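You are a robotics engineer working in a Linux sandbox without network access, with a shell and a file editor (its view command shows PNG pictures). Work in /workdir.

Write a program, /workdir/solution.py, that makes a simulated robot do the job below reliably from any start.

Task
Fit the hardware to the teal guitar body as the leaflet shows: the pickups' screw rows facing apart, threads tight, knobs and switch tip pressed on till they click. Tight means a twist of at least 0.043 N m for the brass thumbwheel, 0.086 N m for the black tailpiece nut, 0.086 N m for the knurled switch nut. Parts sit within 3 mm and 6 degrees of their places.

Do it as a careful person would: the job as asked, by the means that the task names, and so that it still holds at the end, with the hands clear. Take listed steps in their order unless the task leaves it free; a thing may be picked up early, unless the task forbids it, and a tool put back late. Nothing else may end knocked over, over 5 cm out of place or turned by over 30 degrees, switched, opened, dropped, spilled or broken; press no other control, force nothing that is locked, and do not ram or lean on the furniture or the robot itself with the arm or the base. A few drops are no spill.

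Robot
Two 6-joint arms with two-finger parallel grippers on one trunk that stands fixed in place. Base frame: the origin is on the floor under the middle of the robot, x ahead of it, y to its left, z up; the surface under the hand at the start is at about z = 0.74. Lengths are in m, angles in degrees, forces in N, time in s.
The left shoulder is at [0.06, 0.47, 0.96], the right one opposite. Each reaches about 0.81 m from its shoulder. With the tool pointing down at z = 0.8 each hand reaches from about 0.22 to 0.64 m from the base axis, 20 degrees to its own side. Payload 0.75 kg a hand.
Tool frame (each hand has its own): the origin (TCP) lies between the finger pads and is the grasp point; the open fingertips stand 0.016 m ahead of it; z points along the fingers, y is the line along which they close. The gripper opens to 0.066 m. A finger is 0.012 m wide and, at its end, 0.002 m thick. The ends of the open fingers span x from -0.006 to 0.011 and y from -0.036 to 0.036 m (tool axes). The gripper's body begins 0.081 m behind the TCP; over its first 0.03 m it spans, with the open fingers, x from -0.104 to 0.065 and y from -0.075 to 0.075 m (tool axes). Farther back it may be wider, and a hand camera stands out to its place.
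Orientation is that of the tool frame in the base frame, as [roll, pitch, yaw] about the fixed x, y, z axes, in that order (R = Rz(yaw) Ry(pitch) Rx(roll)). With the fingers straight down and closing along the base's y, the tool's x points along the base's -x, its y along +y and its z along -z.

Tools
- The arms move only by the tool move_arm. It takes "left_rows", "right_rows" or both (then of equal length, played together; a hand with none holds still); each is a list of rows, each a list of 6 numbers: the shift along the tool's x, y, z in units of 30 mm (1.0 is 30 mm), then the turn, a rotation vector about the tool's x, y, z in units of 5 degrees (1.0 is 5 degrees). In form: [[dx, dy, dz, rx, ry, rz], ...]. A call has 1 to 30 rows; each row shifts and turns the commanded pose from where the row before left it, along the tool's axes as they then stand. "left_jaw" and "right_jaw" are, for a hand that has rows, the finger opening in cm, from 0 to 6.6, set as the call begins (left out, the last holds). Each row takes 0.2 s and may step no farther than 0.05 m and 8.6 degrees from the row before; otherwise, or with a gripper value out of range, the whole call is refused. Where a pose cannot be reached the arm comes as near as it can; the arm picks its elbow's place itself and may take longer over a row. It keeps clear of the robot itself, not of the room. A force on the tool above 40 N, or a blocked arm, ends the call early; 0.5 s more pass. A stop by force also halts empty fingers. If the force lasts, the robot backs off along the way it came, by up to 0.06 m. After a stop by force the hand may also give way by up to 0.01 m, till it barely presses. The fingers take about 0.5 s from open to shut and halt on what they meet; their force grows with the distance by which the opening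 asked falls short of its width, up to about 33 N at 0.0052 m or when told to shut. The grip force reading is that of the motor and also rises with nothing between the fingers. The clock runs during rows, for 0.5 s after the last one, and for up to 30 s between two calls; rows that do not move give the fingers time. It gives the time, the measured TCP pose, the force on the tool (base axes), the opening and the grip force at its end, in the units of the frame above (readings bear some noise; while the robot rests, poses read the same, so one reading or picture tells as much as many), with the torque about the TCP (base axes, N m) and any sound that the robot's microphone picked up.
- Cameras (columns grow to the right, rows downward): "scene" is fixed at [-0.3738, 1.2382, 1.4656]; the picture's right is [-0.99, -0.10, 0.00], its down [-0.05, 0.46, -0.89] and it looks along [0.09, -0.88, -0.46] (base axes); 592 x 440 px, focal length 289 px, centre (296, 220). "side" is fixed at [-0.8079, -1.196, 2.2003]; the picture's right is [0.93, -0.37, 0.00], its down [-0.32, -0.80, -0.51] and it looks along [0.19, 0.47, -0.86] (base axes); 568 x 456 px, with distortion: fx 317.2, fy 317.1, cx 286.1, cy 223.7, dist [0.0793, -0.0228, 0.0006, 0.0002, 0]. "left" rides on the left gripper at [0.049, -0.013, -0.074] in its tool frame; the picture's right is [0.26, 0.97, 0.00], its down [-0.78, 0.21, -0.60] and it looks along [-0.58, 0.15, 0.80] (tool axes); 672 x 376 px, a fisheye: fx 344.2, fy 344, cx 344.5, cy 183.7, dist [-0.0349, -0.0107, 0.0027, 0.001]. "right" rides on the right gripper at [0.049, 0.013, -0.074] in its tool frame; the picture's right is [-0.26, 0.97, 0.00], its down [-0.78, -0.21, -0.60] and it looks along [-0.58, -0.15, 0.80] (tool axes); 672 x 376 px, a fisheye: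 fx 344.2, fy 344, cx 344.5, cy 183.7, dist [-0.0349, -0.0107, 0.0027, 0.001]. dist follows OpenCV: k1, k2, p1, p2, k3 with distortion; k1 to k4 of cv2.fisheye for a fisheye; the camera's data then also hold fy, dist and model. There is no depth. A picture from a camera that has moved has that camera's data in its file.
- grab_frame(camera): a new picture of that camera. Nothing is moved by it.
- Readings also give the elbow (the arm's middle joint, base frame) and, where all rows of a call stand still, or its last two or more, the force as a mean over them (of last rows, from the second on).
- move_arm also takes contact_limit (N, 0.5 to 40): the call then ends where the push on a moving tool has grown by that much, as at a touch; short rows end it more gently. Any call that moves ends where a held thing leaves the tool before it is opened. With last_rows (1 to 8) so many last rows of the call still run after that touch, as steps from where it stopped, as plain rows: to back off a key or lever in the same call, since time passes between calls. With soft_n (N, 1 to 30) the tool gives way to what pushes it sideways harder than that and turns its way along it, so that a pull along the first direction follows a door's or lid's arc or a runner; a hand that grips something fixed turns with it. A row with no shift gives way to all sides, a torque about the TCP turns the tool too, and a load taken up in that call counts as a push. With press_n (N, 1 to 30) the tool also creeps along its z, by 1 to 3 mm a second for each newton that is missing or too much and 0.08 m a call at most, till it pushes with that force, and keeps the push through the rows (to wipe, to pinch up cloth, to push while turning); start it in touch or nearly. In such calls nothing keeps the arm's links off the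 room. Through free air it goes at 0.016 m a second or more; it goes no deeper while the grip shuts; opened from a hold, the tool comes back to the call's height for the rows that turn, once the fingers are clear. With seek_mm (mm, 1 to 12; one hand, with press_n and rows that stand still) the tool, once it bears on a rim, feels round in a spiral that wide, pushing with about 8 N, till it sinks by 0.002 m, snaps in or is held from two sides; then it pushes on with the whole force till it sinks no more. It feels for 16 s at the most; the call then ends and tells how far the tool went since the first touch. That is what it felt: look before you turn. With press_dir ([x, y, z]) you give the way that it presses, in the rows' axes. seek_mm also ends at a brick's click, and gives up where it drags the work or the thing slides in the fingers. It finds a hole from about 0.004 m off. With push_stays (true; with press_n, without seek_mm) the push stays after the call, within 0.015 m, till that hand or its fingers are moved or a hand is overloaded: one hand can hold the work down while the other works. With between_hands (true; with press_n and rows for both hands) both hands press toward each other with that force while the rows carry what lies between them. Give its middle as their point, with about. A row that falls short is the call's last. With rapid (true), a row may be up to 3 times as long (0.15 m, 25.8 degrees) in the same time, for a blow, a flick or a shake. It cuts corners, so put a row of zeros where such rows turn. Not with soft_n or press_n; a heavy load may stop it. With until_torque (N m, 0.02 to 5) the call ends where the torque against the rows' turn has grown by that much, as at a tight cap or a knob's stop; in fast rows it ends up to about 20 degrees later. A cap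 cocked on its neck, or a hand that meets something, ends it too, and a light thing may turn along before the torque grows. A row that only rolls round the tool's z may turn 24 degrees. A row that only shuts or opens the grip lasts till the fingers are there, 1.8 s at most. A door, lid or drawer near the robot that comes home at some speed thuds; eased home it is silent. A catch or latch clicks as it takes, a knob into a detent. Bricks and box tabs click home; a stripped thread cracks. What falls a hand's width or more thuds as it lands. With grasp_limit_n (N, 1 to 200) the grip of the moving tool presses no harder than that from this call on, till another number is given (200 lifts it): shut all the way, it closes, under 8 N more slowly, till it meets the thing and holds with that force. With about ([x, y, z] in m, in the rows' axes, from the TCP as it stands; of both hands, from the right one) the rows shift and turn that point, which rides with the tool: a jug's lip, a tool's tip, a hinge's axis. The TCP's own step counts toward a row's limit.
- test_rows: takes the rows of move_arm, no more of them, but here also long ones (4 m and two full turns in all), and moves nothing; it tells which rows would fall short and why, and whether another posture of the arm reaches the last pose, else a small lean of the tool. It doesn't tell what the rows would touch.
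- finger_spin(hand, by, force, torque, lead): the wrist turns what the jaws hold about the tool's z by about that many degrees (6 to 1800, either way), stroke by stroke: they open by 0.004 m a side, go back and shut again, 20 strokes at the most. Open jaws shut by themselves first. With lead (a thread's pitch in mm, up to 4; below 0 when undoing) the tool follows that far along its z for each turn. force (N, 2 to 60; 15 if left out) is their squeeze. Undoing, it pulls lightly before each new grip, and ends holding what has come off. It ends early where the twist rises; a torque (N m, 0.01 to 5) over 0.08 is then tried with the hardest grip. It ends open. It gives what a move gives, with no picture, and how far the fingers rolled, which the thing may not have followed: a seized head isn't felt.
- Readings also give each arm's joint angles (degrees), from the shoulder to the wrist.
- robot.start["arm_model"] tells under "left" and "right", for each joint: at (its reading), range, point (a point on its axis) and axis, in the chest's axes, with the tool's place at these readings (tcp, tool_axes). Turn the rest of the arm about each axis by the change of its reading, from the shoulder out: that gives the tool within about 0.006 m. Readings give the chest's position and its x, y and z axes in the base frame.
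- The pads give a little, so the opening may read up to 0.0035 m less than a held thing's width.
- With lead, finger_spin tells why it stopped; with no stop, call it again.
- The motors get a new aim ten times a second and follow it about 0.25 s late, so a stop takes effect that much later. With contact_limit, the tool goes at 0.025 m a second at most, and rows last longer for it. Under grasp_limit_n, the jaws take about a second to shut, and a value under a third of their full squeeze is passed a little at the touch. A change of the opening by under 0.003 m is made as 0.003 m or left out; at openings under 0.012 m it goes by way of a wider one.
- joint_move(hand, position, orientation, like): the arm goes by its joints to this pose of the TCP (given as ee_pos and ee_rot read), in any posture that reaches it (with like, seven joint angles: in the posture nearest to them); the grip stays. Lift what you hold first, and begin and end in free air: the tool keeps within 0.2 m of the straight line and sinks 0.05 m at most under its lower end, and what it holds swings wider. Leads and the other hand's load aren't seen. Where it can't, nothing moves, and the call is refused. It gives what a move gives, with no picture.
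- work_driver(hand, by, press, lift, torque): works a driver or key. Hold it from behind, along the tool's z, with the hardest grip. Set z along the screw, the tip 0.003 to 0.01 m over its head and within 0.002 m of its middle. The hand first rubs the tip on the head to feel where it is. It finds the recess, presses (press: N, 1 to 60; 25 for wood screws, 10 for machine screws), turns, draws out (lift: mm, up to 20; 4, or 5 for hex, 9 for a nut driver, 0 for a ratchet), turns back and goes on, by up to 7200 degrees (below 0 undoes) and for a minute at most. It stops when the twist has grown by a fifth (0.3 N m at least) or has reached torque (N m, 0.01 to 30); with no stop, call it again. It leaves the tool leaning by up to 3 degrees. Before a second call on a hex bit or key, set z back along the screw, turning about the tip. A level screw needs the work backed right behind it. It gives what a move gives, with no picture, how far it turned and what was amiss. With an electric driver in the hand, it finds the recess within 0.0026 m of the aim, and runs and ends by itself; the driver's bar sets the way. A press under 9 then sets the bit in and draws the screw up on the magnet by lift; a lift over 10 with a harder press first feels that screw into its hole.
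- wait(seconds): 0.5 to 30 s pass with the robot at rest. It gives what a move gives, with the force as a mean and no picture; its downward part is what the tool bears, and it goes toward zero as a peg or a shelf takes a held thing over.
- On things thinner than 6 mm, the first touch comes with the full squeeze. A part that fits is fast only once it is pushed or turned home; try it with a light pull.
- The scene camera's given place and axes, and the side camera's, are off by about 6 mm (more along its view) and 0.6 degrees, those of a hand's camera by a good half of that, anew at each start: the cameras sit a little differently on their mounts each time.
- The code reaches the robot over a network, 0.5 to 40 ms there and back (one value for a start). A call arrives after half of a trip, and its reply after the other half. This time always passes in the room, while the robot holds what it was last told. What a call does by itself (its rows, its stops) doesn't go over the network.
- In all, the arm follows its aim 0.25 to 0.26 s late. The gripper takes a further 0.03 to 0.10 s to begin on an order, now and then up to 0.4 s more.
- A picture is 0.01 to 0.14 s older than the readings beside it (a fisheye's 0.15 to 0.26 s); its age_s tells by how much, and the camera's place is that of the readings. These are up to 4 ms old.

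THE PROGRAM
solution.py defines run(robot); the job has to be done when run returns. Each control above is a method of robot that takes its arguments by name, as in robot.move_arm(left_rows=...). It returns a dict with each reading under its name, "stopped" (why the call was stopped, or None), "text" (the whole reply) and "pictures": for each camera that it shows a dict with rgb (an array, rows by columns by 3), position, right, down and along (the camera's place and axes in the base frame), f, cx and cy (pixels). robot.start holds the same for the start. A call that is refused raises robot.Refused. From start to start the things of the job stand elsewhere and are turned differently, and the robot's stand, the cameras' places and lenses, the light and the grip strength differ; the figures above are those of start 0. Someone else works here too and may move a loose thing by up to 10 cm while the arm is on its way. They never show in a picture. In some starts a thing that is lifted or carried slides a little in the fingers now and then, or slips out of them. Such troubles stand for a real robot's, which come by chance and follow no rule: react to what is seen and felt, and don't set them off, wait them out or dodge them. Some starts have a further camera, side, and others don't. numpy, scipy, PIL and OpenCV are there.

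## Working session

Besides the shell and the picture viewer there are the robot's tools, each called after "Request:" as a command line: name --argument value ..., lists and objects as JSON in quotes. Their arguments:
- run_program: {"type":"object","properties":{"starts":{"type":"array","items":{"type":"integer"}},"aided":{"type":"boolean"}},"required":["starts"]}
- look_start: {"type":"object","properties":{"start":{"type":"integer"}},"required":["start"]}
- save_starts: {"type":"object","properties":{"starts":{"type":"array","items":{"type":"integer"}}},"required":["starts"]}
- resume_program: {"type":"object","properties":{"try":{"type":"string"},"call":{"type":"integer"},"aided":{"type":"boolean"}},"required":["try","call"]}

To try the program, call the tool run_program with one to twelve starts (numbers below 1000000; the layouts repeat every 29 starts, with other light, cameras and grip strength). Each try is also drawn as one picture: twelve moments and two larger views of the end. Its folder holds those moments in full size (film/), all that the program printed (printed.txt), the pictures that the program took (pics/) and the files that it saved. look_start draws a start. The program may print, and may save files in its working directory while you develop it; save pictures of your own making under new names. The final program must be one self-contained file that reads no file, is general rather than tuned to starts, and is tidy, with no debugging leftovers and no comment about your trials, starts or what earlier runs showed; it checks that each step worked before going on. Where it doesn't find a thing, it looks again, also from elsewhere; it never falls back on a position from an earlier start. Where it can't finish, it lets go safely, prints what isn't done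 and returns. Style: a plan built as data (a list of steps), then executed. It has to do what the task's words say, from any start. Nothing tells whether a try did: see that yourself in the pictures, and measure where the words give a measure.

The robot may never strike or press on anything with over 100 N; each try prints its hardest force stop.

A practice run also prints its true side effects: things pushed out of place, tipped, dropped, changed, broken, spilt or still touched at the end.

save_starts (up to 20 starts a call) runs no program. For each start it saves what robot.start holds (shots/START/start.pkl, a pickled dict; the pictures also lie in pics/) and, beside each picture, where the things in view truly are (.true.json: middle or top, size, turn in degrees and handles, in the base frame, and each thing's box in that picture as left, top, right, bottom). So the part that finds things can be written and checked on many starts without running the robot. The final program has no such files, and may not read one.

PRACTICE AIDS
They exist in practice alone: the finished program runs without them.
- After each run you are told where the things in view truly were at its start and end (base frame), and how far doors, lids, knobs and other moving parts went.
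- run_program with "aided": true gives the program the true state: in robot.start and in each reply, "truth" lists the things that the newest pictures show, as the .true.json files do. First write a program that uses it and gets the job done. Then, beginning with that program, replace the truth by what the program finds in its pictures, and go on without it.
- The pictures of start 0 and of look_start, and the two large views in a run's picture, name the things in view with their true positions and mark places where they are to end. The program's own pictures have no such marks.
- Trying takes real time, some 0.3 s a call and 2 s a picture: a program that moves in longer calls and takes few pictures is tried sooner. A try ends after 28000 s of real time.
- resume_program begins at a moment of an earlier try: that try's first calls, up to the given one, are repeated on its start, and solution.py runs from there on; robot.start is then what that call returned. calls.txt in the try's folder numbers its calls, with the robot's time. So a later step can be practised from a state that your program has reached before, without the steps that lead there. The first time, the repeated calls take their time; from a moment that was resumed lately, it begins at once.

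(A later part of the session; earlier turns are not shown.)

```bash
cd /workdir && cat dev/src/f_search.py dev/src/g_plan.py
```

```text
# ---------------------------------------------------------------- finding parts

def mosaic(views, look, frame, half, pitch):
    """A plan of the xy plane of a frame, from the pictures that see each spot best."""
    total, weights = 0.0, 1e-9
    for picture, hidden in views:
        flat, distance = plan_view(picture, np.dstack([picture.layer(look), 1 - hidden.astype(np.float32)]), frame, half, pitch)
        weight = (flat[..., 1] > 0.99) * ((picture.camera[2, 3] - frame[2, 3]) / distance) ** 4 * (200 / distance) ** 2 * (distance < 420)
        total, weights = total + weight * flat[..., 0], weights + weight
    return (total / weights).astype(np.float32)


def stencils(kind, angles, pitch):
    """For each turn of a part, weights that add up its face and take away its surroundings."""
    outline = kind.face[:, :2]
    size = 2 * int((np.hypot(*outline.T).max() + 8) / pitch) + 1

    def depth_in(polygon):
        fine = np.zeros((3 * size, 3 * size), np.uint8)
        cv2.fillPoly(fine, [cv2.convexHull(np.round(3 * (polygon / pitch + size // 2) + 1).astype(np.int32))], 1)
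        return (ndimage.distance_transform_edt(fine) - ndimage.distance_transform_edt(1 - fine)) * pitch / 3

    depth = depth_in(outline)
    face, band = depth > 0, (depth < -2) & (depth > -6)
    band = band / band.sum() * (1 if kind is LEAFLET else 1.5)
    if kind.hollow is not None:
        depth = depth_in(kind.hollow)
        face, band = face & (depth < 0), 0.7 * band + 0.4 * (depth > 1.5) / (depth > 1.5).sum()
    fine, middle = (9 * (face / face.sum() - band)).astype(np.float32), (1.5 * size - 0.5,) * 2
    return [cv2.resize(cv2.warpAffine(fine, cv2.getRotationMatrix2D(middle, -angle, 1), fine.shape), (size, size),
                       interpolation=cv2.INTER_AREA) for angle in angles]


def likely_places(views, kind, centre, half, free=None, angles=None, count=7):
    """Where on a level surface, within half of centre, the pictures look most like a part: (score, pose), best first."""
    pitch = np.clip(kind.radius / 16, 1.5, 3)
    frame = shift(*centre) @ shift(z=(kind.face[:, 2].min() + kind.face[:, 2].max()) / 2)
    wide = np.ceil((np.array(half) + min(kind.radius, 90) + 8) / pitch) * pitch
    plan = mosaic(views, kind.colour, frame, wide, pitch)
    if angles is None:
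        angles = np.linspace(0, kind.period, int(kind.period * max(kind.radius, 20) / 320), endpoint=False) if kind.period else [0]
    scores = np.array([cv2.filter2D(plan, -1, stencil, borderType=cv2.BORDER_CONSTANT) for stencil in stencils(kind, angles, pitch)])
    spots = np.indices(plan.shape).transpose(1, 2, 0)[..., ::-1] * pitch - wide
    best, found = scores.max(0) * (abs(spots) <= half).all(-1), []
    if free:
        best *= free(spots + centre[:2])
    for _ in range(count):
        _, score, _, (column, row) = cv2.minMaxLoc(best)
        if score < 0.12:
            break
        found.append((score, shift(*centre) @ shift(*spots[row, column]) @ turn(z=angles[scores[:, row, column].argmax()])))
        cv2.circle(best, (column, row), int(max(kind.width, 0.8 * kind.radius) / pitch), 0, -1)
    return found


def best_view(views, kind, place):
    """The picture that shows most of a part, and largest."""
    def merit(view):
        picture, hidden = view
        clear = 1 - sample(hidden, picture.project(apply(place, kind.corners))[None], 1).mean()
        way = picture.camera[:3, 3] - place[:3, 3]
        return clear ** 3 * way[2] / (way @ way)
    return max(views, key=merit)


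def fit_lying(view, kind, guess, spans=(8, 5, 3, 2)):
    """Fits a part that lies about: either way round if its ends differ, and aslant if it will not fit level."""
    guesses = [guess, guess @ turn(z=180)] if kind.period == 360 else [guess]
    spin = 6 if kind.period else 0.1
    fits = [fit([(*view, kind.edges)], start, (5, 5, 1, 0.3, 0.3, spin), spans, np.eye(4)) for start in guesses]
    best = fits[-1] if fits[-1].evidence > fits[0].evidence + 1 else fits[0]
    if kind.height < 4 and best.quality < 0.85:
        for angle in range(0, 360, 60):
            start = raised(best.pose, 5) @ turn(z=angle) @ turn(x=14) @ turn(z=-angle)
            slanted = fit([(*view, kind.edges)], start, (5, 5, 3, 10, 10, spin), (12, 8, 5, 3, 2, 2), np.eye(4))
            if slanted.quality > best.quality + 0.08:
                best = slanted
    return best


def fit_held(picture, kind, guess):
    """Fits a part that the fingers hold; where it does not fit, it may have slid or swivelled between them."""
    swivel = 8 if kind.height < 4 else 1.5 if kind.period else 0.4
    views, spin = [(picture, picture.hidden, kind.edges)], 0.6 if kind.period else 0.1
    best = fit(views, guess, (1.5, 0.3, 0.6, 0.3, swivel, spin), (10, 6, 4, 3, 2), picture.tool)
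    if best.quality < 0.7:
        pivot = picture.tool @ shift(3, 0, 12)
        for slide, angle in itertools.product((0, -4, 4, -9, 9), (0, -15, 15)):
            start = pivot @ shift(x=slide) @ turn(y=angle) @ inverse(pivot) @ guess
            doubt = (3, 0.5, 3, 1.5, 8, 3) if kind.period else (3, 0.5, 1.5, 0.5, 4 if angle else 0.4, spin)
            slid = fit(views, start, doubt, (16, 10, 6, 4, 3, 2), picture.tool)
            if slid.matched > 1.15 * best.matched + 3 and slid.quality > (0.6 if kind.period or not angle else 0.8):
                best = slid
    return best


# ---------------------------------------------------------------- choosing grasps

PAD = np.array([(x, 0, FINGERTIP - back) for back in np.arange(0, 12.1, 0.5) for x in np.linspace(-1.4 - 0.37 * back, 8.3 + 0.21 * back, 12)])
FIXTURES = [apply(at, lathe((width, 0), (width, height)))
            for places, width, height in ((POSTS, 5, 22), (STUDS, 7, 18), (STANDOFFS, 11, 15), ([SWITCH], 13, 23)) for at in places]


def hand_points(gap):
    """Points on the fingers and under the gripper's body that must stay clear."""
    fingers = [(x, side * (gap / 2 + y), FINGERTIP - back) for back in (0, 4, 9, 16, 26, 40) for side in (-1, 1)
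               for x in np.linspace(-1.4 - 0.37 * back, 8.3 + 0.21 * back, 3) for y in (0, 2 + 0.43 * back)]
    return np.array(fingers + [(x, y, -72) for x in (-104, -60, 0, 35, 70) for y in (-60, -30, 0, 30, 60)])


class Relief:
    """The height of everything known on the table, cell by cell."""
    PITCH, CORNER, CELLS = 1.5, np.array([0, -800]), (700, 1070)

    def __init__(self, body, things):
        self.heights = np.full(self.CELLS, TABLE, np.float32)
        self.paint(apply(body, prism(BODY_OUTLINE, 0, 0)[:len(BODY_OUTLINE)]), TOP, convex=False)
        for index, mark in enumerate(LANDMARKS):
            self.paint(apply(body, mark[:, :3]), TOP - (0.01 if index < len(NARROW_OPENINGS) else 0.1))
        level = self.heights.copy()
        self.paint(apply(body, prism(ARM_REST, 0, 0)), TOP - 0.1)
        self.heights = np.minimum(self.heights, level)
        solids = [apply(body, solid) for solid in FIXTURES]
        solids += [solid for thing in things for solid in thing.solids]
        for solid in sorted(solids, key=lambda corners: corners[:, 2].max()):
            self.paint(solid, solid[:, 2].max())
        self.flat = [ndimage.distance_transform_edt(abs(self.heights - TOP) < dip) * self.PITCH for dip in (0.005, 0.05)]

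    def paint(self, corners, height, convex=True):
        cells = np.round((corners[:, 1::-1] - self.CORNER[::-1]) / self.PITCH * 8).astype(np.int32)
        cv2.fillPoly(self.heights, [cv2.convexHull(cells) if convex else cells], float(height), shift=3)

    def cells(self, points):
        cells = np.clip(np.round((points[..., :2] - self.CORNER) / self.PITCH).astype(int), 0, np.array(self.CELLS) - 1)
        return cells[..., 0], cells[..., 1]

    def clearance(self, tools, gap, support=0.0):
        """For an array of tool poses, the least height of the hand over what lies under it; it may brush a support of the given height."""
        if tools.size > 32000:
            return np.concatenate([self.clearance(half, gap, support) for half in np.array_split(tools, 2)])
        points = hand_points(gap) @ tools[..., :3, :3].swapaxes(-1, -2) + tools[..., None, :3, 3]
        return (np.maximum(points[..., 2], support) - self.heights[self.cells(points)]).min(-1)

    def room(self, places, kind):
        """For an array of part poses, how far the part stays from anything but the body's flat top; broad parts bridge narrow openings."""
        outline = np.vstack([kind.corners * [share, share, 0] for share in (1, 0.8, 0.6, 0.4, 0.2)])
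        return self.flat[int(kind.width > 35)][self.cells(outline @ places[..., :3, :3].swapaxes(-1, -2) + places[..., None, :3, 3])].min(-1)


def pinch(kind, heading, lean, hold=0.0, axial=False):
    """The tool's pose in the frame of a part that it holds in the middle of its pads, or on its axis."""
    tool = tool_pose((0, 0, 0), heading, lean)
    heights = apply(tool, PAD)[:, 2]
    rise = kind.grip - heights.min()
    x, y, _ = apply(tool, PAD[heights + rise < min(kind.height, kind.grip + 10)].mean(0) * [not axial, 1, 1])
    return shift(-x, hold - y, rise) @ tool


@functools.cache
def grasps(kind, rough):
    """Ways to hold a part: the tool's pose before and after the fingers shut, and the cost.

    Rough ones meet the part askew, so that it squares up between the pads; they only serve to fetch it nearer.
    """
    leans = (0, 7, 14, 21, 28, 35, 42, 48) if rough or kind.righted else (0, 6, 12, 18, 23, 28, 34, 41)
    skews = np.array([-4, -3, -1.5, 0, 1.5, 3, 4]) * (10.5 if kind.width > 30 else 12) if kind.period else (0,)
    askew = itertools.product(skews, (-18, -8, 0, 8, 18)) if rough else [(0, 0)]
    ways = []
    for heading, lean, hold, (skew, roll) in itertools.product(
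            (90, -90) if kind.period == 360 or kind.righted else (90,), sorted({*leans, *(-a for a in leans)}), kind.holds, askew):
        slope = np.sin(np.radians(abs(roll)))
        rise = max(-kind.width / 2 * slope, (kind.width / 2 + 10) * slope + min(1 - kind.grip, 0))
        square = raised(pinch(kind, heading, lean, hold), rise)
        met = shift(y=hold) @ turn(z=skew) @ shift(y=-hold) @ square @ shift(z=FINGERTIP) @ turn(x=roll) @ shift(z=-FINGERTIP)
        ways.append((met, square, ((hold - kind.holds[0]) / 20) ** 2 + abs(skew) / 8 + abs(roll) / 2 + (kind.grip == 0) * (lean / 15) ** 2))
    return [np.array(column) for column in zip(*ways)]


def alike(kind, place, arm):
    """All poses in which a part looks the same as in this one."""
    if kind.period:
        return np.array([place @ turn(z=angle) for angle in np.arange(0, 360, kind.period)])
    start = bearing(place[:3, 3] - arm.shoulder) - bearing(place[:2, 0])
    return np.array([place @ turn(z=start + angle) for angle in range(0, 360, 15)])


def nearest_alike(kind, place, model):
    """Of the poses in which a part looks as at place, the one nearest to model."""
    angle = bearing((inverse(place) @ model)[:2, 0])
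    return place @ turn(z=angle - wrap(angle, kind.period) if kind.period else angle)


def efforts(arm, relief, tools, gap, care=0):
    """The cost of each of an array of tool poses; care tells how much an easy posture and a good view matter."""
    cost = arm.effort(tools)
    able = np.isfinite(cost)
    cost[able] += np.where(relief.clearance(tools[able], gap) < -0.6, np.inf,
                           np.where(relief.clearance(tools[able], gap + 8) < -0.6, 1.5, 0))
    if care:
        sight = np.degrees(np.arccos(np.clip(-tools[..., 2, :3] @ unit(UP * 10 - arm.mount[:3, 3]), -1, 1)))
        cost = care * cost + (np.maximum(sight - 35, 0) / 16) ** 2
    return cost


@dataclass
class Leg:
    """One pick and carry."""
    cost: float
    arm: Arm = None
    start: np.ndarray = None    # the part's pose, among those that look alike
    approach: np.ndarray = None     # the tool's pose in the part's frame before the fingers shut
    grasp: np.ndarray = None        # and after
    ends: np.ndarray = None     # poses at which it may be put
    extras: np.ndarray = None   # what each of them costs later on
    end: int = 0                # the best of them
    last: bool = True


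def best_leg(arms, relief, kind, start, ends_for, extras=0.0, care=0, rough=False):
    """The cheapest way to take a part from start to one of the poses that ends_for(arm) lists."""
    approaches, holds, costs = grasps(kind, rough)
    best = Leg(np.inf)
    for arm in arms:
        starts, ends = alike(kind, start, arm), ends_for(arm)
        first = efforts(arm, relief, starts[:, None] @ approaches, kind.width + 8 + 4 * rough) + costs
        good = np.argsort(first.min(0))[:80]
        good = good[np.isfinite(first.min(0)[good])]
        if len(good) and len(ends):
            later = np.repeat(extras, len(ends) // np.size(extras))
            total = first.min(0)[good] + efforts(arm, relief, ends[:, None] @ holds[good], kind.width + 5, care) + later[:, None]
            end, hold = np.unravel_index(total.argmin(), total.shape)
            if total.min() < best.cost:
                way = good[hold]
                best = Leg(total.min(), arm, starts[first[:, way].argmin()], approaches[way], holds[way], ends, later, end)
    return best


def spare_places(relief, body, kind, vacant):
    """Poses where a part can be put down for a while: on the free, flat part of the body's top, or on vacant spots of the table."""
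    turns = range(0, int(kind.period), 30) if kind.period else (0,)
    places = np.array([body @ shift(x, y) @ turn(z=angle) for x in range(-180, 181, 9) for y in range(-140, 101, 9) for angle in turns])
    room = relief.room(places, kind)
    chosen = []
    for index in np.argsort(-np.minimum(room, 25) + 0.02 * places[:, 0, 3], kind="stable"):
        place = places[index]
        if room[index] < 7 or len(chosen) > 60:
            break
        if all(apart(place, other) > (45 if kind.period else 25) or place[:3, 0] @ other[:3, 0] < 0.99 for other in chosen):
            chosen.append(place)
    return chosen + [shift(*point) @ turn(z=angle) for point in vacant for angle in turns]


def route(arms, relief, body, thing, goal, care, vacant):
    """The next leg on a part's way to a goal: straight there, or to a spare place where it is taken anew."""
    kind = thing.kind
    if kind.righted:
        righted, frame = kind.righted
        places = spare_places(relief, body, righted, vacant)
        onward = np.zeros(len(places))
        if not righted.righted:
            onward = np.minimum([best_leg(arms, relief, righted, place, lambda arm: alike(righted, goal, arm), care=care).cost
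                                 for place in places], 30)
        chosen = np.argsort(onward, kind="stable")[:48 if righted.period else 6]
        options = dict(ends_for=lambda arm: np.vstack([alike(righted, places[index], arm) for index in chosen]) @ inverse(frame),
                       extras=onward[chosen])
    else:
        options = dict(ends_for=lambda arm: alike(kind, goal, arm), care=care)
    direct = best_leg(arms, relief, kind, thing.pose, **options)
    if direct.cost < (16 if kind.righted else 5):
        return direct
    stops = spare_places(relief, body, kind, vacant)
    at_stops = functools.cache(lambda arm: np.array([place for stop in stops for place in alike(kind, stop, arm)]))
    extras = np.array([best_leg(arms, relief, kind, stop, **options).cost for stop in stops]) + (8 if thing.aboard else 3)
    for hops, rough in ((1, False), (2, False), (1, True)):
        if hops > 1:
            extras = np.minimum(extras, [best_leg(arms, relief, kind, stop, at_stops, extras).cost + 8 for stop in stops])
        detour = best_leg(arms, relief, kind, thing.pose, at_stops, extras, rough=rough)
        detour.last = False
        if np.isfinite(min(direct.cost, detour.cost)):
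            return min(direct, detour, key=lambda leg: leg.cost)
    raise Trouble(f"no arm can bring the {kind.name} to its place")
```

```bash
cd /workdir && cat dev/src/h_shop.py dev/src/i_hands.py
```

```text
# ---------------------------------------------------------------- the workshop

SIGHT = unit(np.array([-0.36, 0.0, 0.93]))    # in the tool's axes: the camera's clearest line of sight


def vantage(arm, point, distance, heading=0.0, lean=-8, roll=0.0):
    """A pose from which the arm's camera sees a point, leaning and standing back as far as its reach demands."""
    toward = bearing(np.array(point) - arm.shoulder)
    for extra, back in itertools.product(range(0, 41, 2), (0, 15, 30)):
        tool = shift(*point) @ turn(z=toward) @ turn(x=roll) @ turn(z=-toward) @ tool_pose((0, 0, 0), toward + heading, lean + extra, toward)
        sight = turn(y=-back * extra / 60)[:3, :3] @ SIGHT
        tool = tool @ shift(*-(arm.mount[:3, 3] + distance * sight))
        tool = raised(tool, max(CRUISE + FINGERTIP - tool[2, 3], 0))
        if np.isfinite(arm.effort(tool)):
            return tool
    return None


class Workshop:
    """What is known about the bench, and the ways to look at it."""

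    def __init__(self, robot):
        self.robot = robot
        self.arms = [Arm(robot, name) for name in ("left", "right")]
        self.busy = self.arms[0]
        self.body = None
        self.things = []
        self.spots = []     # where on the table parts lay at first

    def look(self, arm):
        picture = Picture(arm, self.robot.grab_frame(camera=arm.name)["pictures"][arm.name])
        keep(picture)  # dev
        return picture

    def take_turn(self, arm):
        """Gets the other arm out of the way."""
        self.arms[1 - self.arms.index(arm)].park()
        self.busy = arm

    def calibrate(self):
        """Looks at the guitar body from many postures, which tells where it lies and how each arm is out of true."""
        body, sightings = shift(450, 20, TOP) @ turn(z=-90), []
        for arm in self.arms:
            self.take_turn(arm)
            arm.travel(vantage(arm, (400, -330 * arm.side, TABLE), 230), jaw=OPEN, rest=1)
            first = self.look(arm)
            red, green, blue = first.rgb.transpose(2, 0, 1) + 1
            wood = (red > 70) & (abs(blue / red - 0.57) < 0.1) & (abs(green / red - 0.78) < 0.07)
            arm.tint = WOOD / np.median(first.rgb[wood], axis=0)
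            near, far = ((-70, -35), (40, 0)) if arm.side < 0 else ((55, -25), (-50, 0))
            views = [(near, 230, 0, 0, 0), (near, 160, 70, 0, 0), (near, 160, -70, 0, 0), (near, 160, 140 * arm.side, 0, 0),
                     (near, 170, 0, 0, 25), (near, 170, 0, 0, -25), (far, 160, 20, 25, 0), ((-60 * -arm.side - 20, -90), 160, -20 * arm.side, -12, 0)]
            pictures, known = [], len(sightings)
            for spot, *view in views:
                tool = vantage(arm, apply(body, [*spot, 0]), *view)
                if tool is None:
                    continue
                arm.move(tool, step=35, rest=1)
                picture = self.look(arm)
                pictures.append(picture)
                if len(pictures) == 1:
                    measure_mount(arm, [first, picture])
                    picture.place()
                guess = body
                if not sightings:
                    guess = match_body(picture, body, 150, range(-24, 25, 3), (-12, 0, 12))
                elif len(sightings) < known + 3:
                    guess = match_body(picture, body, 36, range(-6, 7, 3), (-10, 0, 10))
                sighting = sight_body(picture, guess)
                if sighting:
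                    sightings.append(sighting)
                    body, errors = calibrate(sightings, body)
                log(arm.name, sighting is not None, offset(tool, arm.tool), arm.reply['t'])  # dev
            if len(sightings) < known + 4:
                raise Hopeless(f"the {arm.name} camera did not find the guitar body")
        log(body[:2, 3], bearing(body[:2, 0]), errors, *[np.r_[a.zero, a.base] for a in self.arms], [a.tint for a in self.arms])  # dev
        self.body = body

    def survey(self, arm, spots, distance=230, aside=0):
        """Pictures of some spots on the table."""
        self.take_turn(arm)
        pictures = []
        for x, y in spots:
            tool = vantage(arm, (x, y, TABLE), distance, aside - 0.7 * bearing(np.array([x, y]) - arm.shoulder[:2]))
            if tool is not None:
                arm.travel(tool, jaw=OPEN, rest=1)
                pictures.append(self.look(arm))
        return pictures

    def survey_bench(self, aside=0):
        x, y = self.body[:2, 3]
        left = [(x - 190, y + 70), (310, y + 210), (300, y + 340), (450, y + 320), (590, y + 320), (710, y + 310), (650, y + 190)]
        right = [(x - 190, y - 90), (300, y - 280), (310, y - 460), (460, y - 460), (610, y - 460), (710, y - 420),
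                 (710, y - 300), (650, y - 190), (580, y - 310), (450, y - 310)]
        return self.survey(self.arms[1], right, aside=aside) + self.survey(self.arms[0], left, aside=aside)

    def relief(self, without=None):
        return Relief(self.body, [thing for thing in self.things if thing is not without and thing.held is None])

    def search(self, pictures, kind, level):
        """Parts of a kind, other than the known ones, that the pictures show on the table or on the body: (merit, thing)."""
        relief = self.relief()
        screens = [solid for thing in self.things if thing.kind is LEAFLET for solid in thing.solids]
        centre, half = self.body[:2, 3], (180, 220)
        if level == TABLE:
            centre, half = (500, self.body[1, 3] - 60), (320, 520)
            screens.append(apply(self.body, prism(BODY_OUTLINE, -40, 0)))
        views = [(picture, picture.screened(screens)) for picture in pictures]

        def free(spots):
            return (abs(relief.heights[relief.cells(spots)] - level) < 1) & (abs(spots[..., 1] - self.body[1, 3] + 70) < 505)

        found = []
        for score, place in likely_places(views, kind, np.r_[centre, level + (RAILS if kind is GUARD and level == TABLE else 0)], half, free):
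            fitted = fit_lying(best_view(views, kind, place), kind, place)
            if free(fitted.pose[:2, 3]):
                thing = Thing(kind, raised(fitted.pose, max(place[2, 3] - fitted.pose[2, 3], 0)), level == TOP)
                found.append((score * fitted.quality, thing))
        return found

    def spot(self, pictures, kind, levels=(TABLE,)):
        """The likeliest parts of a kind that are not yet known, however they lie: (merit, thing), best first."""
        found = [entry for attitude in ATTITUDES.get(kind, (kind,)) for level in levels for entry in self.search(pictures, attitude, level)]
        log('  spot', kind.name, *['%.2f%s' % (m, 'L' * bool(t.kind.upright) + 'B' * t.aboard) for m, t in sorted(found, key=lambda entry: -entry[0])[:6]])  # dev
        return sorted(found, key=lambda entry: -entry[0])

    def take_stock(self, kinds):
        """Surveys the bench for a part for each entry of kinds, the largest first."""
        pictures = self.survey_bench()
        views = [(picture, picture.screened([apply(self.body, prism(BODY_OUTLINE, -40, 0))])) for picture in pictures]
        places = likely_places(views, LEAFLET, np.array([700, self.body[1, 3], TABLE]), (90, 220), angles=np.arange(-10, 10.1, 1))
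        self.things.append(Thing(LEAFLET, places[0][1] if places else self.body @ shift(0, 185, TABLE - TOP) @ turn(z=90)))
        for kind in sorted(dict.fromkeys(kinds), key=lambda kind: (kind is KNOB, -kind.radius)):
            self.things += [thing for merit, thing in self.spot(pictures, kind)[:kinds.count(kind)] if merit > 0.3]
        self.spots = [thing.pose[:3, 3] * [1, 1, 0] + TABLE * UP for thing in self.things[1:] if thing.kind.height > 4]

    def vacant(self, thing):
        """The spots on the table that are now free for a small part."""
        others = np.vstack([solid for other in self.things if other is not thing for solid in other.solids])
        return [spot for spot in self.spots if thing.kind.radius < 20 and np.hypot(*(others - spot)[:, :2].T).min() > 40]

    def nearer_arm(self, point):
        return min(self.arms, key=lambda arm: np.linalg.norm(point - arm.shoulder))

    def look_at(self, point):
        """A picture from above of a point and what is around it."""
        pictures = self.survey(self.nearer_arm(point), [point[:2]], 230 + np.clip(point[2] - TABLE, 0, 47))
        for picture in pictures:
            self.locate_body(picture, point)
        return pictures

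    def find(self, kind, likely=()):
        """Looks for one more part of a kind: around some likely points, over the body, and then all over the bench from several sides."""
        corners = apply(self.body, [(-110, -60, 0), (-110, 60, 0), (90, -60, 0), (90, 60, 0)])
        rounds = [lambda point=point: self.look_at(point) for point in likely]
        rounds += [lambda: [picture for point in corners for picture in self.look_at(point)]]
        rounds += [lambda aside=aside: self.survey_bench(aside) for aside in (0, 50, -50)]
        pictures = []
        for index, look in enumerate(rounds):
            pictures = pictures * (index <= len(likely) + 1) + look()
            for merit, thing in self.spot(pictures, kind, (TABLE, TOP))[:1]:
                if merit > (0.45 if index <= len(likely) else 0.3):
                    self.things.append(thing)
                    return thing
        raise Hopeless(f"a {kind.name} is nowhere to be seen")

    def screens(self, level, without=None):
        """The solids of the known things that reach above a level."""
        return [solid for thing in self.things if thing is not without for solid in thing.solids if solid[:, 2].max() > level]

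    def view_of(self, picture, thing):
        lowest = min(apply(thing.pose, shape[:, :3])[:, 2].max() for _, shape in thing.kind.features)
        return picture, picture.screened(self.screens(lowest + 0.5, thing))

    def locate_body(self, picture, focus, host=None):
        """Brings the body's pose up to date, most exactly at a point on it; large fitted parts are landmarks, a host the only one."""
        views = [] if host else [(picture, picture.screened(self.screens(TOP), 4), body_edges)]
        for thing in self.things:
            if thing.fitted and thing.kind in ((host,) if host else (RING, PANEL)):
                seat = inverse(self.body) @ thing.pose
                views.append((*self.view_of(picture, thing), lambda where, _, kind=thing.kind, seat=seat: kind.edges(where @ seat, picture)))
        found = fit(views, self.body, (2, 2, 0.8, 0.15, 0.15, 0.6), (10, 6, 4, 3, 2))
        if found.quality < 0.6:
            wider = fit(views, self.body, (8, 8, 0.8, 0.15, 0.15, 3), (30, 22, 14, 10, 6, 4, 3, 2))
            found = wider if wider.matched > found.matched + 15 else found
        log('    body', offset(self.body, found.pose), found.matched, found.seen)  # dev
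        if found.matched < 25 or found.quality < 0.5:
            return False
        point, level = apply(inverse(self.body), focus), turn(z=bearing(found.pose[:2, 0]))
        x, y, z = apply(found.pose, point) - apply(level, point)
        picture.arm.base[2] += TOP - z
        picture.place()
        self.move_body(shift(x, y, TOP) @ level)
        return True

    def move_body(self, body):
        for thing in self.things:
            if thing.aboard and thing.held is None:
                thing.pose = body @ inverse(self.body) @ thing.pose
        self.body = body
# ---------------------------------------------------------------- handling

class Handler(Workshop):
    """Picks parts up, carries them and puts them down. Places are poses in the body's frame."""

    def inspect(self, arm, thing, tool):
        """Looks at a part from a little behind a pose of the tool; returns the part's pose as this arm sees it."""
        arm.travel(arm.within_reach(tool @ shift(x=15, z=-55)), jaw=OPEN, rest=1)
        picture = self.look(arm)
        if thing.aboard:
            self.locate_body(picture, thing.pose[:3, 3])
        found = fit_lying(self.view_of(picture, thing), thing.kind, thing.pose, (20, 14, 8, 5, 3, 2))
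        note('inspect', picture, thing.kind, thing.pose, found)  # dev
        if found.quality < 0.5:
            raise Trouble(f"the {thing.kind.name} is not where it was")
        thing.pose = raised(found.pose, thing.pose[2, 3] - found.pose[2, 3])
        return found.pose

    def pick(self, thing, leg):
        arm, kind = leg.arm, thing.kind
        seen = nearest_alike(kind, self.inspect(arm, thing, leg.start @ leg.approach), leg.start)
        tool, relief = seen @ leg.approach, self.relief(thing)
        across = abs(leg.approach[0, 1]) if kind.period else 1.0
        span = (kind.width + 14 * np.sqrt(max(1 - across ** 2, 0))) / across
        gap = next((span + spare for spare in (16, 12) if relief.clearance(raised(tool, 2), span + spare + 4) > 0), span + 8)
        above = tool @ shift(z=kind.grip - kind.height - 5)
        arm.move(above, jaw=gap, step=12)
        arm.settle(above, across=1.5, height=4, tries=2)
        thing.source = inverse(self.body) @ seen
        for attempt in range(3):
            arm.settle(tool, across=1.0, height=0.7, tries=6)
            log('    at', offset(tool, arm.tool), state(arm))  # dev
            if arm.miss(tool)[2] < -2.5:
                raise Trouble(f"the fingers did not get around the {kind.name}")
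            if kind.grip == 0:
                arm.steer(arm.miss(tool) - 1.2 * UP)
            thing.held = inverse(leg.grasp)
            thing.held[[0, 2], 3] += (inverse(arm.tool) @ tool)[[0, 2], 3]
            arm.set_jaw(0, 5)
            log('    shut', offset(tool, arm.tool), state(arm))  # dev
            self.check_grip(arm, thing)
            if kind.period or attempt == 2 or not self.see_held(self.look(arm), thing):
                return
            slid = (thing.held[0, 3] - inverse(leg.grasp)[0, 3]) / np.hypot(*tool[:2, 0])
            if abs(slid) < 2.5:
                return
            tool = pose(np.r_[arm.tool[:2, 3] + slid * unit(tool[:2, 0]), tool[2, 3]], tool[:3, :3])
            arm.set_jaw(kind.width + 8, 3)

    def see_held(self, picture, thing):
        """Finds how a part lies in the fingers; tells whether it was seen there."""
        found = fit_held(picture, thing.kind, picture.tool @ thing.held)
        note('in hand', picture, thing.kind, picture.tool @ thing.held, found, picture.tool)  # dev
        if found.quality > 0.4:
            thing.held = inverse(picture.tool) @ found.pose
        return found.quality > 0.4

    def gripping(self, arm, kind):
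        return kind.width - 5 < arm.gap < kind.width + 4

    def check_grip(self, arm, thing):
        if not self.gripping(arm, thing.kind):
            raise Trouble(f"the {thing.kind.name} is not in the fingers")

    def hang(self, thing):
        return max(apply(thing.held, thing.kind.corners)[:, 2].max(), FINGERTIP)

    def hover(self, arm, thing, place, height, host=None):
        """Carries a part to some height over a place, and sees how it lies in the fingers."""
        arm.travel(arm.within_reach(self.holding_at(thing, place, height)), self.hang(thing), rest=1)
        self.check_grip(arm, thing)
        picture = self.look(arm)
        thing.pose = picture.tool @ thing.held
        if place[2, 3] > -30:
            self.locate_body(picture, (self.body @ place)[:3, 3], host)
        return self.see_held(picture, thing)

    def holding_at(self, thing, place, height):
        """The pose of the tool that holds a part at some height over a place."""
        return raised(self.body @ place, height) @ inverse(thing.held)

    def height(self, arm, thing, place):
        return (arm.tool @ thing.held)[2, 3] - (self.body @ place)[2, 3]

    def let_go(self, arm, thing, place):
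        arm.set_jaw(thing.kind.width + 7, 3)
        thing.held, thing.pose, thing.aboard = None, self.body @ place, place[2, 3] > -30

    def back_off(self, arm, thing, proud=0.0):
        """Draws the open fingers off a part, which may stand proud of its place."""
        top = np.vstack(thing.solids)[:, 2].max() + proud
        rise = max(top + 6 - apply(arm.tool, PAD)[:, 2].min(), 3)
        arm.move(arm.within_reach(arm.tool @ shift(z=rise / arm.tool[2, 2])), step=5)

    def put_down(self, arm, thing, place):
        self.hover(arm, thing, place, 12)
        arm.move(arm.within_reach(self.holding_at(thing, place, 4)), step=6)
        arm.settle(self.holding_at(thing, place, -0.5), across=3, height=0.8, tries=3)
        log('    put', offset(self.body @ place, arm.tool @ thing.held), state(arm))  # dev
        self.check_grip(arm, thing)
        landed = pose((arm.tool @ thing.held)[:3, 3] - UP * self.height(arm, thing, place), (self.body @ place)[:3, :3])
        self.let_go(arm, thing, inverse(self.body) @ landed)
        self.back_off(arm, thing)

    def slide_down(self, thing):
        """Pushes the switch plate down from the rail that it leans on."""
        arm = self.nearer_arm(thing.pose[:3, 3])
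        self.take_turn(arm)
        point = thing.pose[:3, 3]
        seen = self.inspect(arm, thing, arm.within_reach(tool_pose(point + 15 * UP, bearing(point - arm.shoulder))))
        if tilt(seen) < 8:
            return
        reach = max(RAILS / np.tan(np.radians(tilt(seen))) - thing.kind.radius * seen[2, 2], 0)
        rail = shift(*seen[:2, 3], TABLE) @ turn(z=bearing(seen[:2, 2])) @ shift(-reach - 4)
        self.things.append(Thing(RAIL, rail))
        options = np.array([arm.within_reach(rail @ tool_pose((0, 0, 25), heading)) for heading in (0, 180)])
        tool = options[arm.effort(options).argmin()]
        low = apply(tool, hand_points(12))
        tool = shift(*apply(rail, [0, 0, RAILS + 1.3]) - np.r_[apply(tool, [3.5, 0, FINGERTIP])[:2], low[:, 2].min()]) @ tool
        start, end = (shift(*way * rail[:3, 0]) @ tool for way in (reach - 27, 12))
        arm.move(arm.within_reach(raised(start, 16)), jaw=12, step=12)
        arm.settle(start, across=1.5, height=0.6, tries=5)
        for share in np.linspace(0, 1, 6)[1:]:
            arm.settle(pose(start[:3, 3] + share * (end[:3, 3] - start[:3, 3]), tool[:3, :3]), across=2.5, height=1.0, tries=2)
            log('    slide', offset(end, arm.tool), state(arm))  # dev
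        arm.move(arm.within_reach(raised(arm.tool, 15)), step=6)
        thing.pose = rail @ shift(thing.kind.radius + 7)
        self.inspect(arm, thing, tool)
        thing.pose = raised(thing.pose, TABLE - np.vstack(thing.solids)[:, 2].min())

    def bring(self, thing, seat, step):
        """Takes a part in the hand that can fit it, if need be by way of spare places; returns the arm and the place."""
        if thing.kind is PLATE and tilt(thing.pose) > 10 and not thing.aboard:
            self.slide_down(thing)
        for _ in range(6):
            leg = route(self.arms, self.relief(thing), self.body, thing, raised(self.body @ seat, step.floor), step.care,
                        self.vacant(thing))
            arm, body = leg.arm, self.body
            log('  leg', arm.name, 'last' if leg.last else 'relay', 'cost %.1f lean %.0f' % (leg.cost, 180 - tilt(leg.start @ leg.approach)), state(arm))  # dev
            self.take_turn(arm)
            self.pick(thing, leg)
            final = leg.last and not thing.kind.upright
            tools = self.body @ inverse(body) @ leg.ends @ leg.grasp
            costs = efforts(arm, self.relief(thing), tools, thing.kind.width + 5, final * step.care) + leg.extras
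            place = inverse(body) @ leg.ends[costs.argmin() if np.isfinite(costs.min()) else leg.end]
            if final:
                return arm, raised(place, -step.floor)
            self.put_down(arm, thing, place)
            if leg.last:
                thing.kind, frame = thing.kind.upright
                thing.pose = thing.pose @ frame
        raise Trouble(f"the {thing.kind.name} could not be brought to its place")

    def free_hand(self, thing=None):
        """Puts a held part back where it was taken from, and lifts the hand clear of everything."""
        arm = self.busy
        arm.anchor()
        for _ in range(2):
            if thing and thing.held is not None and self.gripping(arm, thing.kind):
                with contextlib.suppress(Trouble):
                    self.put_down(arm, thing, thing.source)
        if thing and thing.held is not None:
            thing.pose, thing.held = arm.tool @ thing.held, None
        if arm.gap < OPEN - 3 and arm.reply[arm.name + "_finger_force"] > 4:
            arm.set_jaw(arm.gap + 9, 3)
        if arm.tool[2, 3] < CRUISE + FINGERTIP - 3:
            arm.move(arm.within_reach(raised(arm.tool, CRUISE + FINGERTIP - arm.tool[2, 3])), step=8)
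```

```bash
cd /workdir && cat dev/src/j_fit.py dev/src/k_plan.py dev/hooks.py dev/x6.py dev/go.sh dev/mk.sh
```

```text
# ---------------------------------------------------------------- fitting

def seated(found, place, allowance=0.0):
    """Whether a part seen at one pose sits at another, or by no more than an allowance above it."""
    x, y, z, _, _, angle = offset(place, found)
    return np.hypot(x, y) < 2.2 and z < 2.5 + allowance and tilt(found) < 4 and abs(angle) < 4


class Fitter(Handler):
    """Carries out the steps of the plan."""

    def insert(self, arm, thing, place, step):
        """Lowers a held part into its place as far as it slides; where it lands on a rim, feels about and then looks again."""
        deep = max(step.entry - 4, step.floor)
        for attempt in range(3):
            seen = self.hover(arm, thing, place, step.entry + 14, step.host)
            if not seen or arm.solve(self.holding_at(thing, place, step.entry))[1] > REACH + 6:
                raise Trouble(f"the {thing.kind.name} lies badly in the fingers")
            arm.move(self.holding_at(thing, place, step.entry + 6), step=6)
            arm.settle(self.holding_at(thing, place, step.entry + 2), across=0.4, height=1.0, tries=6)
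            log('    over', offset(self.body @ place, arm.tool @ thing.held), state(arm))  # dev
            arm.settle(self.holding_at(thing, place, deep), across=1.5, height=1.0, tries=2)
            log('    in', offset(self.body @ place, arm.tool @ thing.held), state(arm))  # dev
            self.check_grip(arm, thing)
            if self.height(arm, thing, place) > (step.entry + deep) / 2:
                self.look(arm)  # dev
                if not arm.send([arm.aim] * 2, press_n=4, seek_mm=2 + attempt, press_dir=(-arm.tool[2, :3]).tolist()):
                    arm.anchor()
                log('    seek', offset(self.body @ place, arm.tool @ thing.held), state(arm))  # dev
                self.check_grip(arm, thing)
            arm.settle(self.holding_at(thing, place, step.floor - 0.5), across=2.5, height=1.0, tries=2)
            log('    down', offset(self.body @ place, arm.tool @ thing.held), state(arm))  # dev
            arm.anchor()
            self.check_grip(arm, thing)
            if self.height(arm, thing, place) < step.floor + min(4, (step.entry - step.floor) * 0.6):
                return
        raise Trouble(f"the {thing.kind.name} would not go into its place")

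    def over(self, arm, thing):
        """The most upright pose in which the tool reaches around a round part."""
        heading = bearing(thing.pose[:3, 3] - arm.shoulder) - bearing(thing.pose[:2, 0])
        leaning = np.array([thing.pose @ pinch(thing.kind, heading, lean, axial=True) for lean in range(0, 41, 2)])
        return leaning[np.isfinite(arm.effort(leaning)).argmax()]

    def strokes(self, arm, thing):
        """Where the hand stands to turn a part on its thread, and between which angles its last joint can then roll."""
        kind, relief, tool = thing.kind, self.relief(thing), self.over(arm, thing)
        angles = np.arange(-156, 157, 3) * -arm.side
        tools = np.array([tool @ turn(z=arm.side * (angle - arm.solve(tool)[0][5])) for angle in angles])
        clear = np.minimum(*(relief.clearance(tools, kind.width + spare, thing.pose[2, 3] + 1) for spare in (0, 8))) > 0
        runs = ndimage.label(clear & (abs(tools[:, 2, 1]) < 0.14))[0]
        if not runs.any():
            raise Hopeless(f"there is no room to turn the {kind.name}")
        run = runs == np.bincount(runs)[1:].argmax() + 1
        centre = shift(*-3 * tools[run, :3, 0].mean(0)) @ tools[run][-1]
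        return centre, angles[run][-1], angles[run][0]

    def screw(self, arm, thing, step):
        """Turns a part down its thread, stroke by stroke, until the twist has risen in three strokes running."""
        kind = thing.kind
        centre, start, end = self.strokes(arm, thing)
        log('    strokes', start, end, 'lean %.0f' % (180 - tilt(centre)))  # dev
        above = centre @ shift(z=kind.grip - kind.height - step.floor - 4)
        arm.move(above, jaw=kind.width + 9)
        arm.settle(above, across=1.2, height=3, tries=2)
        arm.settle(centre, across=1.0, height=1.0)
        turned, firm = 0, 0
        while firm < 3:
            if turned > 2 * step.thread:
                raise Trouble(f"the {kind.name} did not get tight")
            arm.settle(centre, across=1.5, height=1.4, tries=5)
            if np.linalg.norm(arm.miss(centre)) > 3.5:
                raise Trouble(f"the fingers did not get around the {kind.name}")
            slow = firm or turned + abs(end - start) > 0.8 * step.thread
            stopped = arm.roll(end, 4, 8 if slow else 20, jaw=0, until_torque=1.25 * step.torque, free=False)
            stroke = abs(arm.joints[5] - start)
            turned += stroke
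            log('    stroke', round(turned), 'T' * bool(stopped), -arm.miss(centre), arm.torques()[5].round(2), state(arm))  # dev
            self.check_grip(arm, thing)
            firm = (firm + 1 if stroke < 40 else 1) if stopped and "torque" in stopped else 0
            arm.roll(start if firm < 3 else arm.aim[5], 2, jaw=kind.width + 8)
        self.back_off(arm, thing)

    def press(self, arm):
        """Pushes down harder and harder until something clicks; tells whether it did."""
        heard = arm.clicks
        for force in (9, 12, 14, 16, 18, 20):
            arm.bear(force, 3)
            log('    press', force, apply(inverse(self.body), arm.tool[:3, 3]), state(arm))  # dev
            if arm.clicks > heard or arm.push > 31:
                break
        arm.bear(0)
        return arm.clicks > heard

    def thumb(self, arm, thing, step):
        """Presses on the top of a part with shut fingers until it clicks."""
        axes = self.over(arm, thing)[:3, :3]
        lowest = 3.5 - 3.5 * np.clip(axes[2, 0] / 0.15, -1, 1)
        tool = pose(apply(thing.pose, [0, 0, thing.kind.height]), axes) @ shift(-lowest, 0, -FINGERTIP)
        arm.travel(raised(tool, 16), jaw=0, rest=2)
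        arm.settle(raised(tool, step.floor + 3), across=0.8, height=1.0)
        arm.settle(tool, across=2, height=1.0, tries=2)
        thing.clicked = self.press(arm)
        arm.move(raised(arm.tool, 10), step=5)
        if not thing.clicked:
            raise Trouble(f"the {thing.kind.name} did not click")

    def examine(self, arm, thing, step):
        """Looks at a part's place from one side and then from another; yields the views so far."""
        point, views = thing.pose[:3, 3], []
        tools = [tool for tool in (vantage(arm, point, 135, heading) for heading in (0, 70, -70)) if tool is not None]
        close = np.linalg.norm(arm.tool[:3, 3] - point) < 60
        first = arm.within_reach(arm.tool @ shift(x=15, z=-45)) if close else tools[0]
        for tool in (first, min(tools, key=lambda tool: tool[:3, 0] @ first[:3, 0])):
            arm.travel(tool, jaw=OPEN, rest=1)
            picture, body = self.look(arm), self.body
            self.locate_body(picture, thing.pose[:3, 3], step.host)
            for earlier, _, _ in views:
                earlier.camera = self.body @ inverse(body) @ earlier.camera
            views.append((*self.view_of(picture, thing), thing.kind.edges))
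            yield views

    def review(self, arm, thing, step):
        """Checks that a part lies in its place; where the pictures are not clear, a felt twist or a click is proof enough."""
        kind = thing.kind
        for views in self.examine(arm, thing, step):
            found = fit(views, thing.pose, (1, 1, 3, 2, 2, 1.5) if kind.period else (1, 1, 3, 1, 1, 0.1), (12, 8, 5, 3, 2))
            note('released', views[-1][0], kind, thing.pose, found)  # dev
            if found.quality > 0.45 and seated(found.pose, thing.pose):
                x, y, _, _, _, angle = offset(thing.pose, found.pose)
                if kind in (RING, PANEL):
                    thing.pose = thing.pose @ shift(x, y) @ turn(z=angle)
                return
        if found.quality > 0.6 or not (step.torque or thing.clicked):
            raise Trouble(f"the {kind.name} does not sit in its place")

    def relocate(self, thing, step):
        """Looks where a part is after a mishap: in or on its place, or anywhere else."""
        kind, seat = thing.kind, self.seat_of(step)
        if apart(thing.pose, self.body @ seat) < 20 and not kind.upright:
            last = inverse(self.body) @ thing.pose
            place = nearest_alike(kind, seat, last)
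            thing.pose, thing.aboard = self.body @ place, True
            arm = self.nearer_arm(thing.pose[:3, 3])
            self.take_turn(arm)
            *_, views = self.examine(arm, thing, step)
            guesses = [raised(place, height) for height in (0, step.floor, step.entry)] + [last]
            guesses += [raised(place, step.entry / 2) @ turn(x=angle) for angle in (-12, 12) if kind.period]
            fits = [fit(views, self.body @ guess, (3, 3, 4, 6, 6, 4 if kind.period else 0.1), (16, 12, 8, 5, 3, 2)) for guess in guesses]
            found = max(fits, key=lambda each: each.matched)
            note('relocated', views[-1][0], kind, thing.pose, found)  # dev
            if found.quality > 0.5:
                thing.started = seated(found.pose, thing.pose, step.floor if step.torque or step.push and not thing.clicked else 0)
                if not thing.started:
                    thing.pose, thing.clicked = found.pose, False
                return thing
        self.things.remove(thing)
        likely = [thing.pose] if thing.source is None else [thing.pose, self.body @ thing.source]
        return self.find(step.kind, [place[:3, 3] for place in likely])

    def seat_of(self, step):
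        if step.host is None:
            return step.seat
        return inverse(self.body) @ next(thing for thing in self.things if thing.kind is step.host and thing.fitted).pose @ step.seat

    def fit_part(self, thing, step):
        if not thing.started:
            arm, place = self.bring(thing, self.seat_of(step), step)
            self.insert(arm, thing, place, step)
            self.let_go(arm, thing, place)
            self.back_off(arm, thing, step.floor)
        if step.torque:
            self.screw(self.busy, thing, step)
        if step.push and not thing.clicked:
            self.thumb(self.busy, thing, step)
        if step.torque or not thing.started:
            self.review(self.busy, thing, step)
        thing.fitted = True

    def carry_out(self, step):
        """Fits the next part, starting over where something goes wrong."""
        loose = [thing for thing in self.things if thing.kind.name == step.kind.name and not thing.fitted]
        thing = min(loose, key=lambda thing: thing.pose[0, 3]) if loose else None
        for attempt in range(7):
            try:
                if thing is None or thing not in self.things:
                    thing = self.find(step.kind)
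                elif attempt:
                    thing = self.relocate(thing, step)
                return self.fit_part(thing, step)
            except Trouble as trouble:
                print(f"{step.title}: {trouble}")
                log('TROUBLE', trouble, state(self.busy))  # dev
                self.free_hand(thing)
        raise Hopeless(f"the {step.kind.name} could not be fitted")


# ---------------------------------------------------------------- the plan

@dataclass
class Step:
    title: str
    kind: Kind
    seat: np.ndarray        # where the part ends, in the frame of the body or of its host
    entry: float            # height over the seat at which it starts to enter
    floor: float = 0.0      # height over the seat at which the fingers let go of it or start to press
    torque: float = 0.0     # the twist that counts as tight, N m
    thread: float = 0.0     # about how far it turns until then
    push: bool = False      # to be pressed on until it clicks
    host: Kind = None

    @property
    def care(self):
        return 6 if self.torque else 2.5 if self.push else 1.5


PLAN = [
    Step("bridge pickup", PICKUP, CAVITIES[0] @ turn(z=180) @ shift(z=-12), 12),
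    Step("neck pickup", PICKUP, CAVITIES[1] @ shift(z=-12), 12),
    *(Step(f"pickup ring {n}", RING, at, 12) for n, at in enumerate(CAVITIES, 1)),
    *(Step(f"thumbwheel {n}", WHEEL, at @ shift(z=1.8), 19.5, 5.2, torque=0.043, thread=2200) for n, at in enumerate(POSTS, 1)),
    Step("bridge", BRIDGE, shift(-58, 0, 9.8), 12.5),
    Step("tailpiece", TAILPIECE, shift(-108, 0, 1.5), 17),
    *(Step(f"tailpiece nut {n}", CAP_NUT, at @ shift(z=9), 9, 6, torque=0.086, thread=2250) for n, at in enumerate(STUDS, 1)),
    Step("output jack", JACK, JACK_HOLE @ shift(z=-14), 14, 4),
    Step("control panel", PANEL, SLOT @ turn(z=90) @ shift(z=-15.5), 15.5, 3),
    *(Step(f"knob {n}", KNOB, shift(*at, 21), 10, 3, push=True, host=PANEL) for n, at in enumerate(SHAFTS, 1)),
    Step("pickguard", GUARD, shift(93.6, -80.3, 6.7) @ turn(z=-90), 8.5),
    Step("switch plate", PLATE, SWITCH, 10.5, 1),
    Step("switch nut", SWITCH_NUT, SWITCH @ shift(z=2), 8.7, 6, torque=0.086, thread=2100),
    Step("switch tip", TIP, SWITCH @ shift(z=15), 7, 1.6, push=True),
]


def run(robot):
    fitter, remaining = Fitter(robot), list(PLAN)
    try:
        fitter.calibrate()
        fitter.take_stock([step.kind for step in PLAN])
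        while remaining:
            fitter.carry_out(remaining[0])
            remaining.pop(0)
    except (Trouble, Hopeless) as reason:
        print(f"Stopped: {reason}.")
    with contextlib.suppress(Trouble):
        fitter.free_hand()
        fitter.busy.park()
    print("Not done: " + ", ".join(step.title for step in remaining) if remaining else "All the hardware is fitted.")


import pickle,time,os
np.set_printoptions(precision=2,suppress=True,linewidth=200)
TRUTH={};COUNT=[0];LOG=open('log.txt','w',buffering=1);CALLS=[0];LAST=[None]
def log(*a): print(*a,file=LOG)
class Counted:
    def __init__(s,robot): s.r=robot;s.start=robot.start;s.Refused=robot.Refused;LAST[0]=robot.start
    def __getattr__(s,n):
        def f(**k):
            CALLS[0]+=1;r=getattr(s.r,n)(**k);LAST[0]=r
            x=[l for l in r.get('text','').split('\n') if l.strip() and not l.startswith(('t:','left_','right_','chest ','left joints','right joints','stops so far'))]
            if x and n!='grab_frame':log('        #%d >>'%CALLS[0],' | '.join(x)[:260])
            for t in r.get('truth') or []:TRUTH[t['name'],tuple(t['centre'])]=t
            return r
        return f
def keep(p,tag=''):
    COUNT[0]+=1;arm=p.arm;g=LAST[0];p.n=COUNT[0]
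    pickle.dump(dict(pic=g['pictures'][arm.name],truth=g.get('truth'),hand=arm.name,read={k:v for k,v in arm.reply.items() if k not in('pictures','truth')},zero=arm.zero,base=arm.base,mount=arm.mount,tint=arm.tint),open(f'{COUNT[0]:03d}{arm.name[0]}.pkl','wb'))
def state(a):
    r=a.reply;x=''
    return 't%.0f #%d gap %.1f ff %.0f F %s %s'%(r['t'],CALLS[0],a.gap,r[a.name+'_finger_force'],np.round(r[a.name+'_contact_force']),' '.join(x).replace('\n','; ')[:200])
def note(tag,p,kind,T,f,axes=None):
    e=offset(T,f.pose)
    if axes is not None:R=axes[:3,:3].T@T[:3,:3];e=np.r_[R@e[:3],R@e[3:]]
    log('    %s p%d'%(tag,p.n),kind.name,e.round(1),'%d/%d'%(f.matched,f.seen))
    pickle.dump((kind.name+('L' if kind.upright else ''),f.pose,p.arm.base.copy()),open(f'{p.n:03d}_{tag[:3]}.fit','wb'))
def truth_of(shop,word):
    T=LAST[0].get('truth') or [];b=[t for t in T if 'body' in t['name']]
    B=shift(b[0]['centre'][0]*1000,b[0]['centre'][1]*1000,TOP)@turn(z=b[0]['yaw']) if b else shop.body
    return [(apply(inverse(B),np.array(t['centre'])*1000).round().tolist(),[round(z*1000-TOP) for z in t['foot_top_z']],t['yaw'],t['tilt']) for t in T if t['name'].endswith(word) and t['centre'][2]>.77]
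KINDS_={k.name+('L' if k.upright else ''):k for k in globals().copy().values() if isinstance(k,Kind)}
def save(shop,name):
    pickle.dump(dict(spots=shop.spots,body=shop.body,calls=CALLS[0],count=COUNT[0],arms=[{k:getattr(a,k) for k in('zero','base','mount','tint','aim','sense')} for a in shop.arms],
        things=[(t.kind.name+('L' if t.kind.upright else ''),t.pose,t.aboard,t.started,t.clicked,t.fitted,t.held,t.source) for t in shop.things]),open(f'state_{name}.pk','wb'));log('== saved',name,'call',CALLS[0])
def restore(shop,f):
    d=pickle.load(open(f,'rb'));shop.body=d['body'];shop.spots=d.get('spots',[]);CALLS[0]=d['calls'];COUNT[0]=d['count']
    for a,v in zip(shop.arms,d['arms']):a.__dict__.update(v)
    shop.things=[Thing(KINDS_[n],*r) for n,*r in d['things']]
import traceback
def run(robot):
    s=Fitter(Counted(robot));n=int(os.getcwd().split('start')[-1])
    todo=TODO.get(n,range(len(PLAN)))
    if RESUME:restore(s,'/workdir/runs/'+RESUME);s.arms[0].anchor();s.arms[1].anchor();log('== saved stock')
    else:s.calibrate();s.take_stock([x.kind for x in PLAN]);save(s,'stock')
    fails=[]
    for i in todo:
        st=PLAN[i];log('STEP',i,st.title,'t%.0f'%LAST[0].get('t',0))
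        try:
            s.carry_out(st)
        except Exception as e:
            log('FAILED',i,e if isinstance(e,(Trouble,Hopeless)) else traceback.format_exc());fails.append(i)
            try:s.free_hand()
            except Exception:pass
            for t in s.things:t.held=None
            if len(fails)>2:break
        log('  truth',truth_of(s,st.kind.name.split()[-1]));save(s,i)
    for a in s.arms:a.park()
    log('END fails',fails,'t%.0f'%LAST[0].get('t',0))
#!/bin/bash
# go.sh TODO-dict [resume-file]
cd /workdir; echo "TODO=$1;RESUME='$2'" > /tmp/cfg.py; dev/mk.sh dev/hooks.py /tmp/cfg.py dev/x6.py
#!/bin/bash
cd /workdir; cat dev/src/*.py "$@" > solution.py; python3 -c "import ast;ast.parse(open('solution.py').read())"
```

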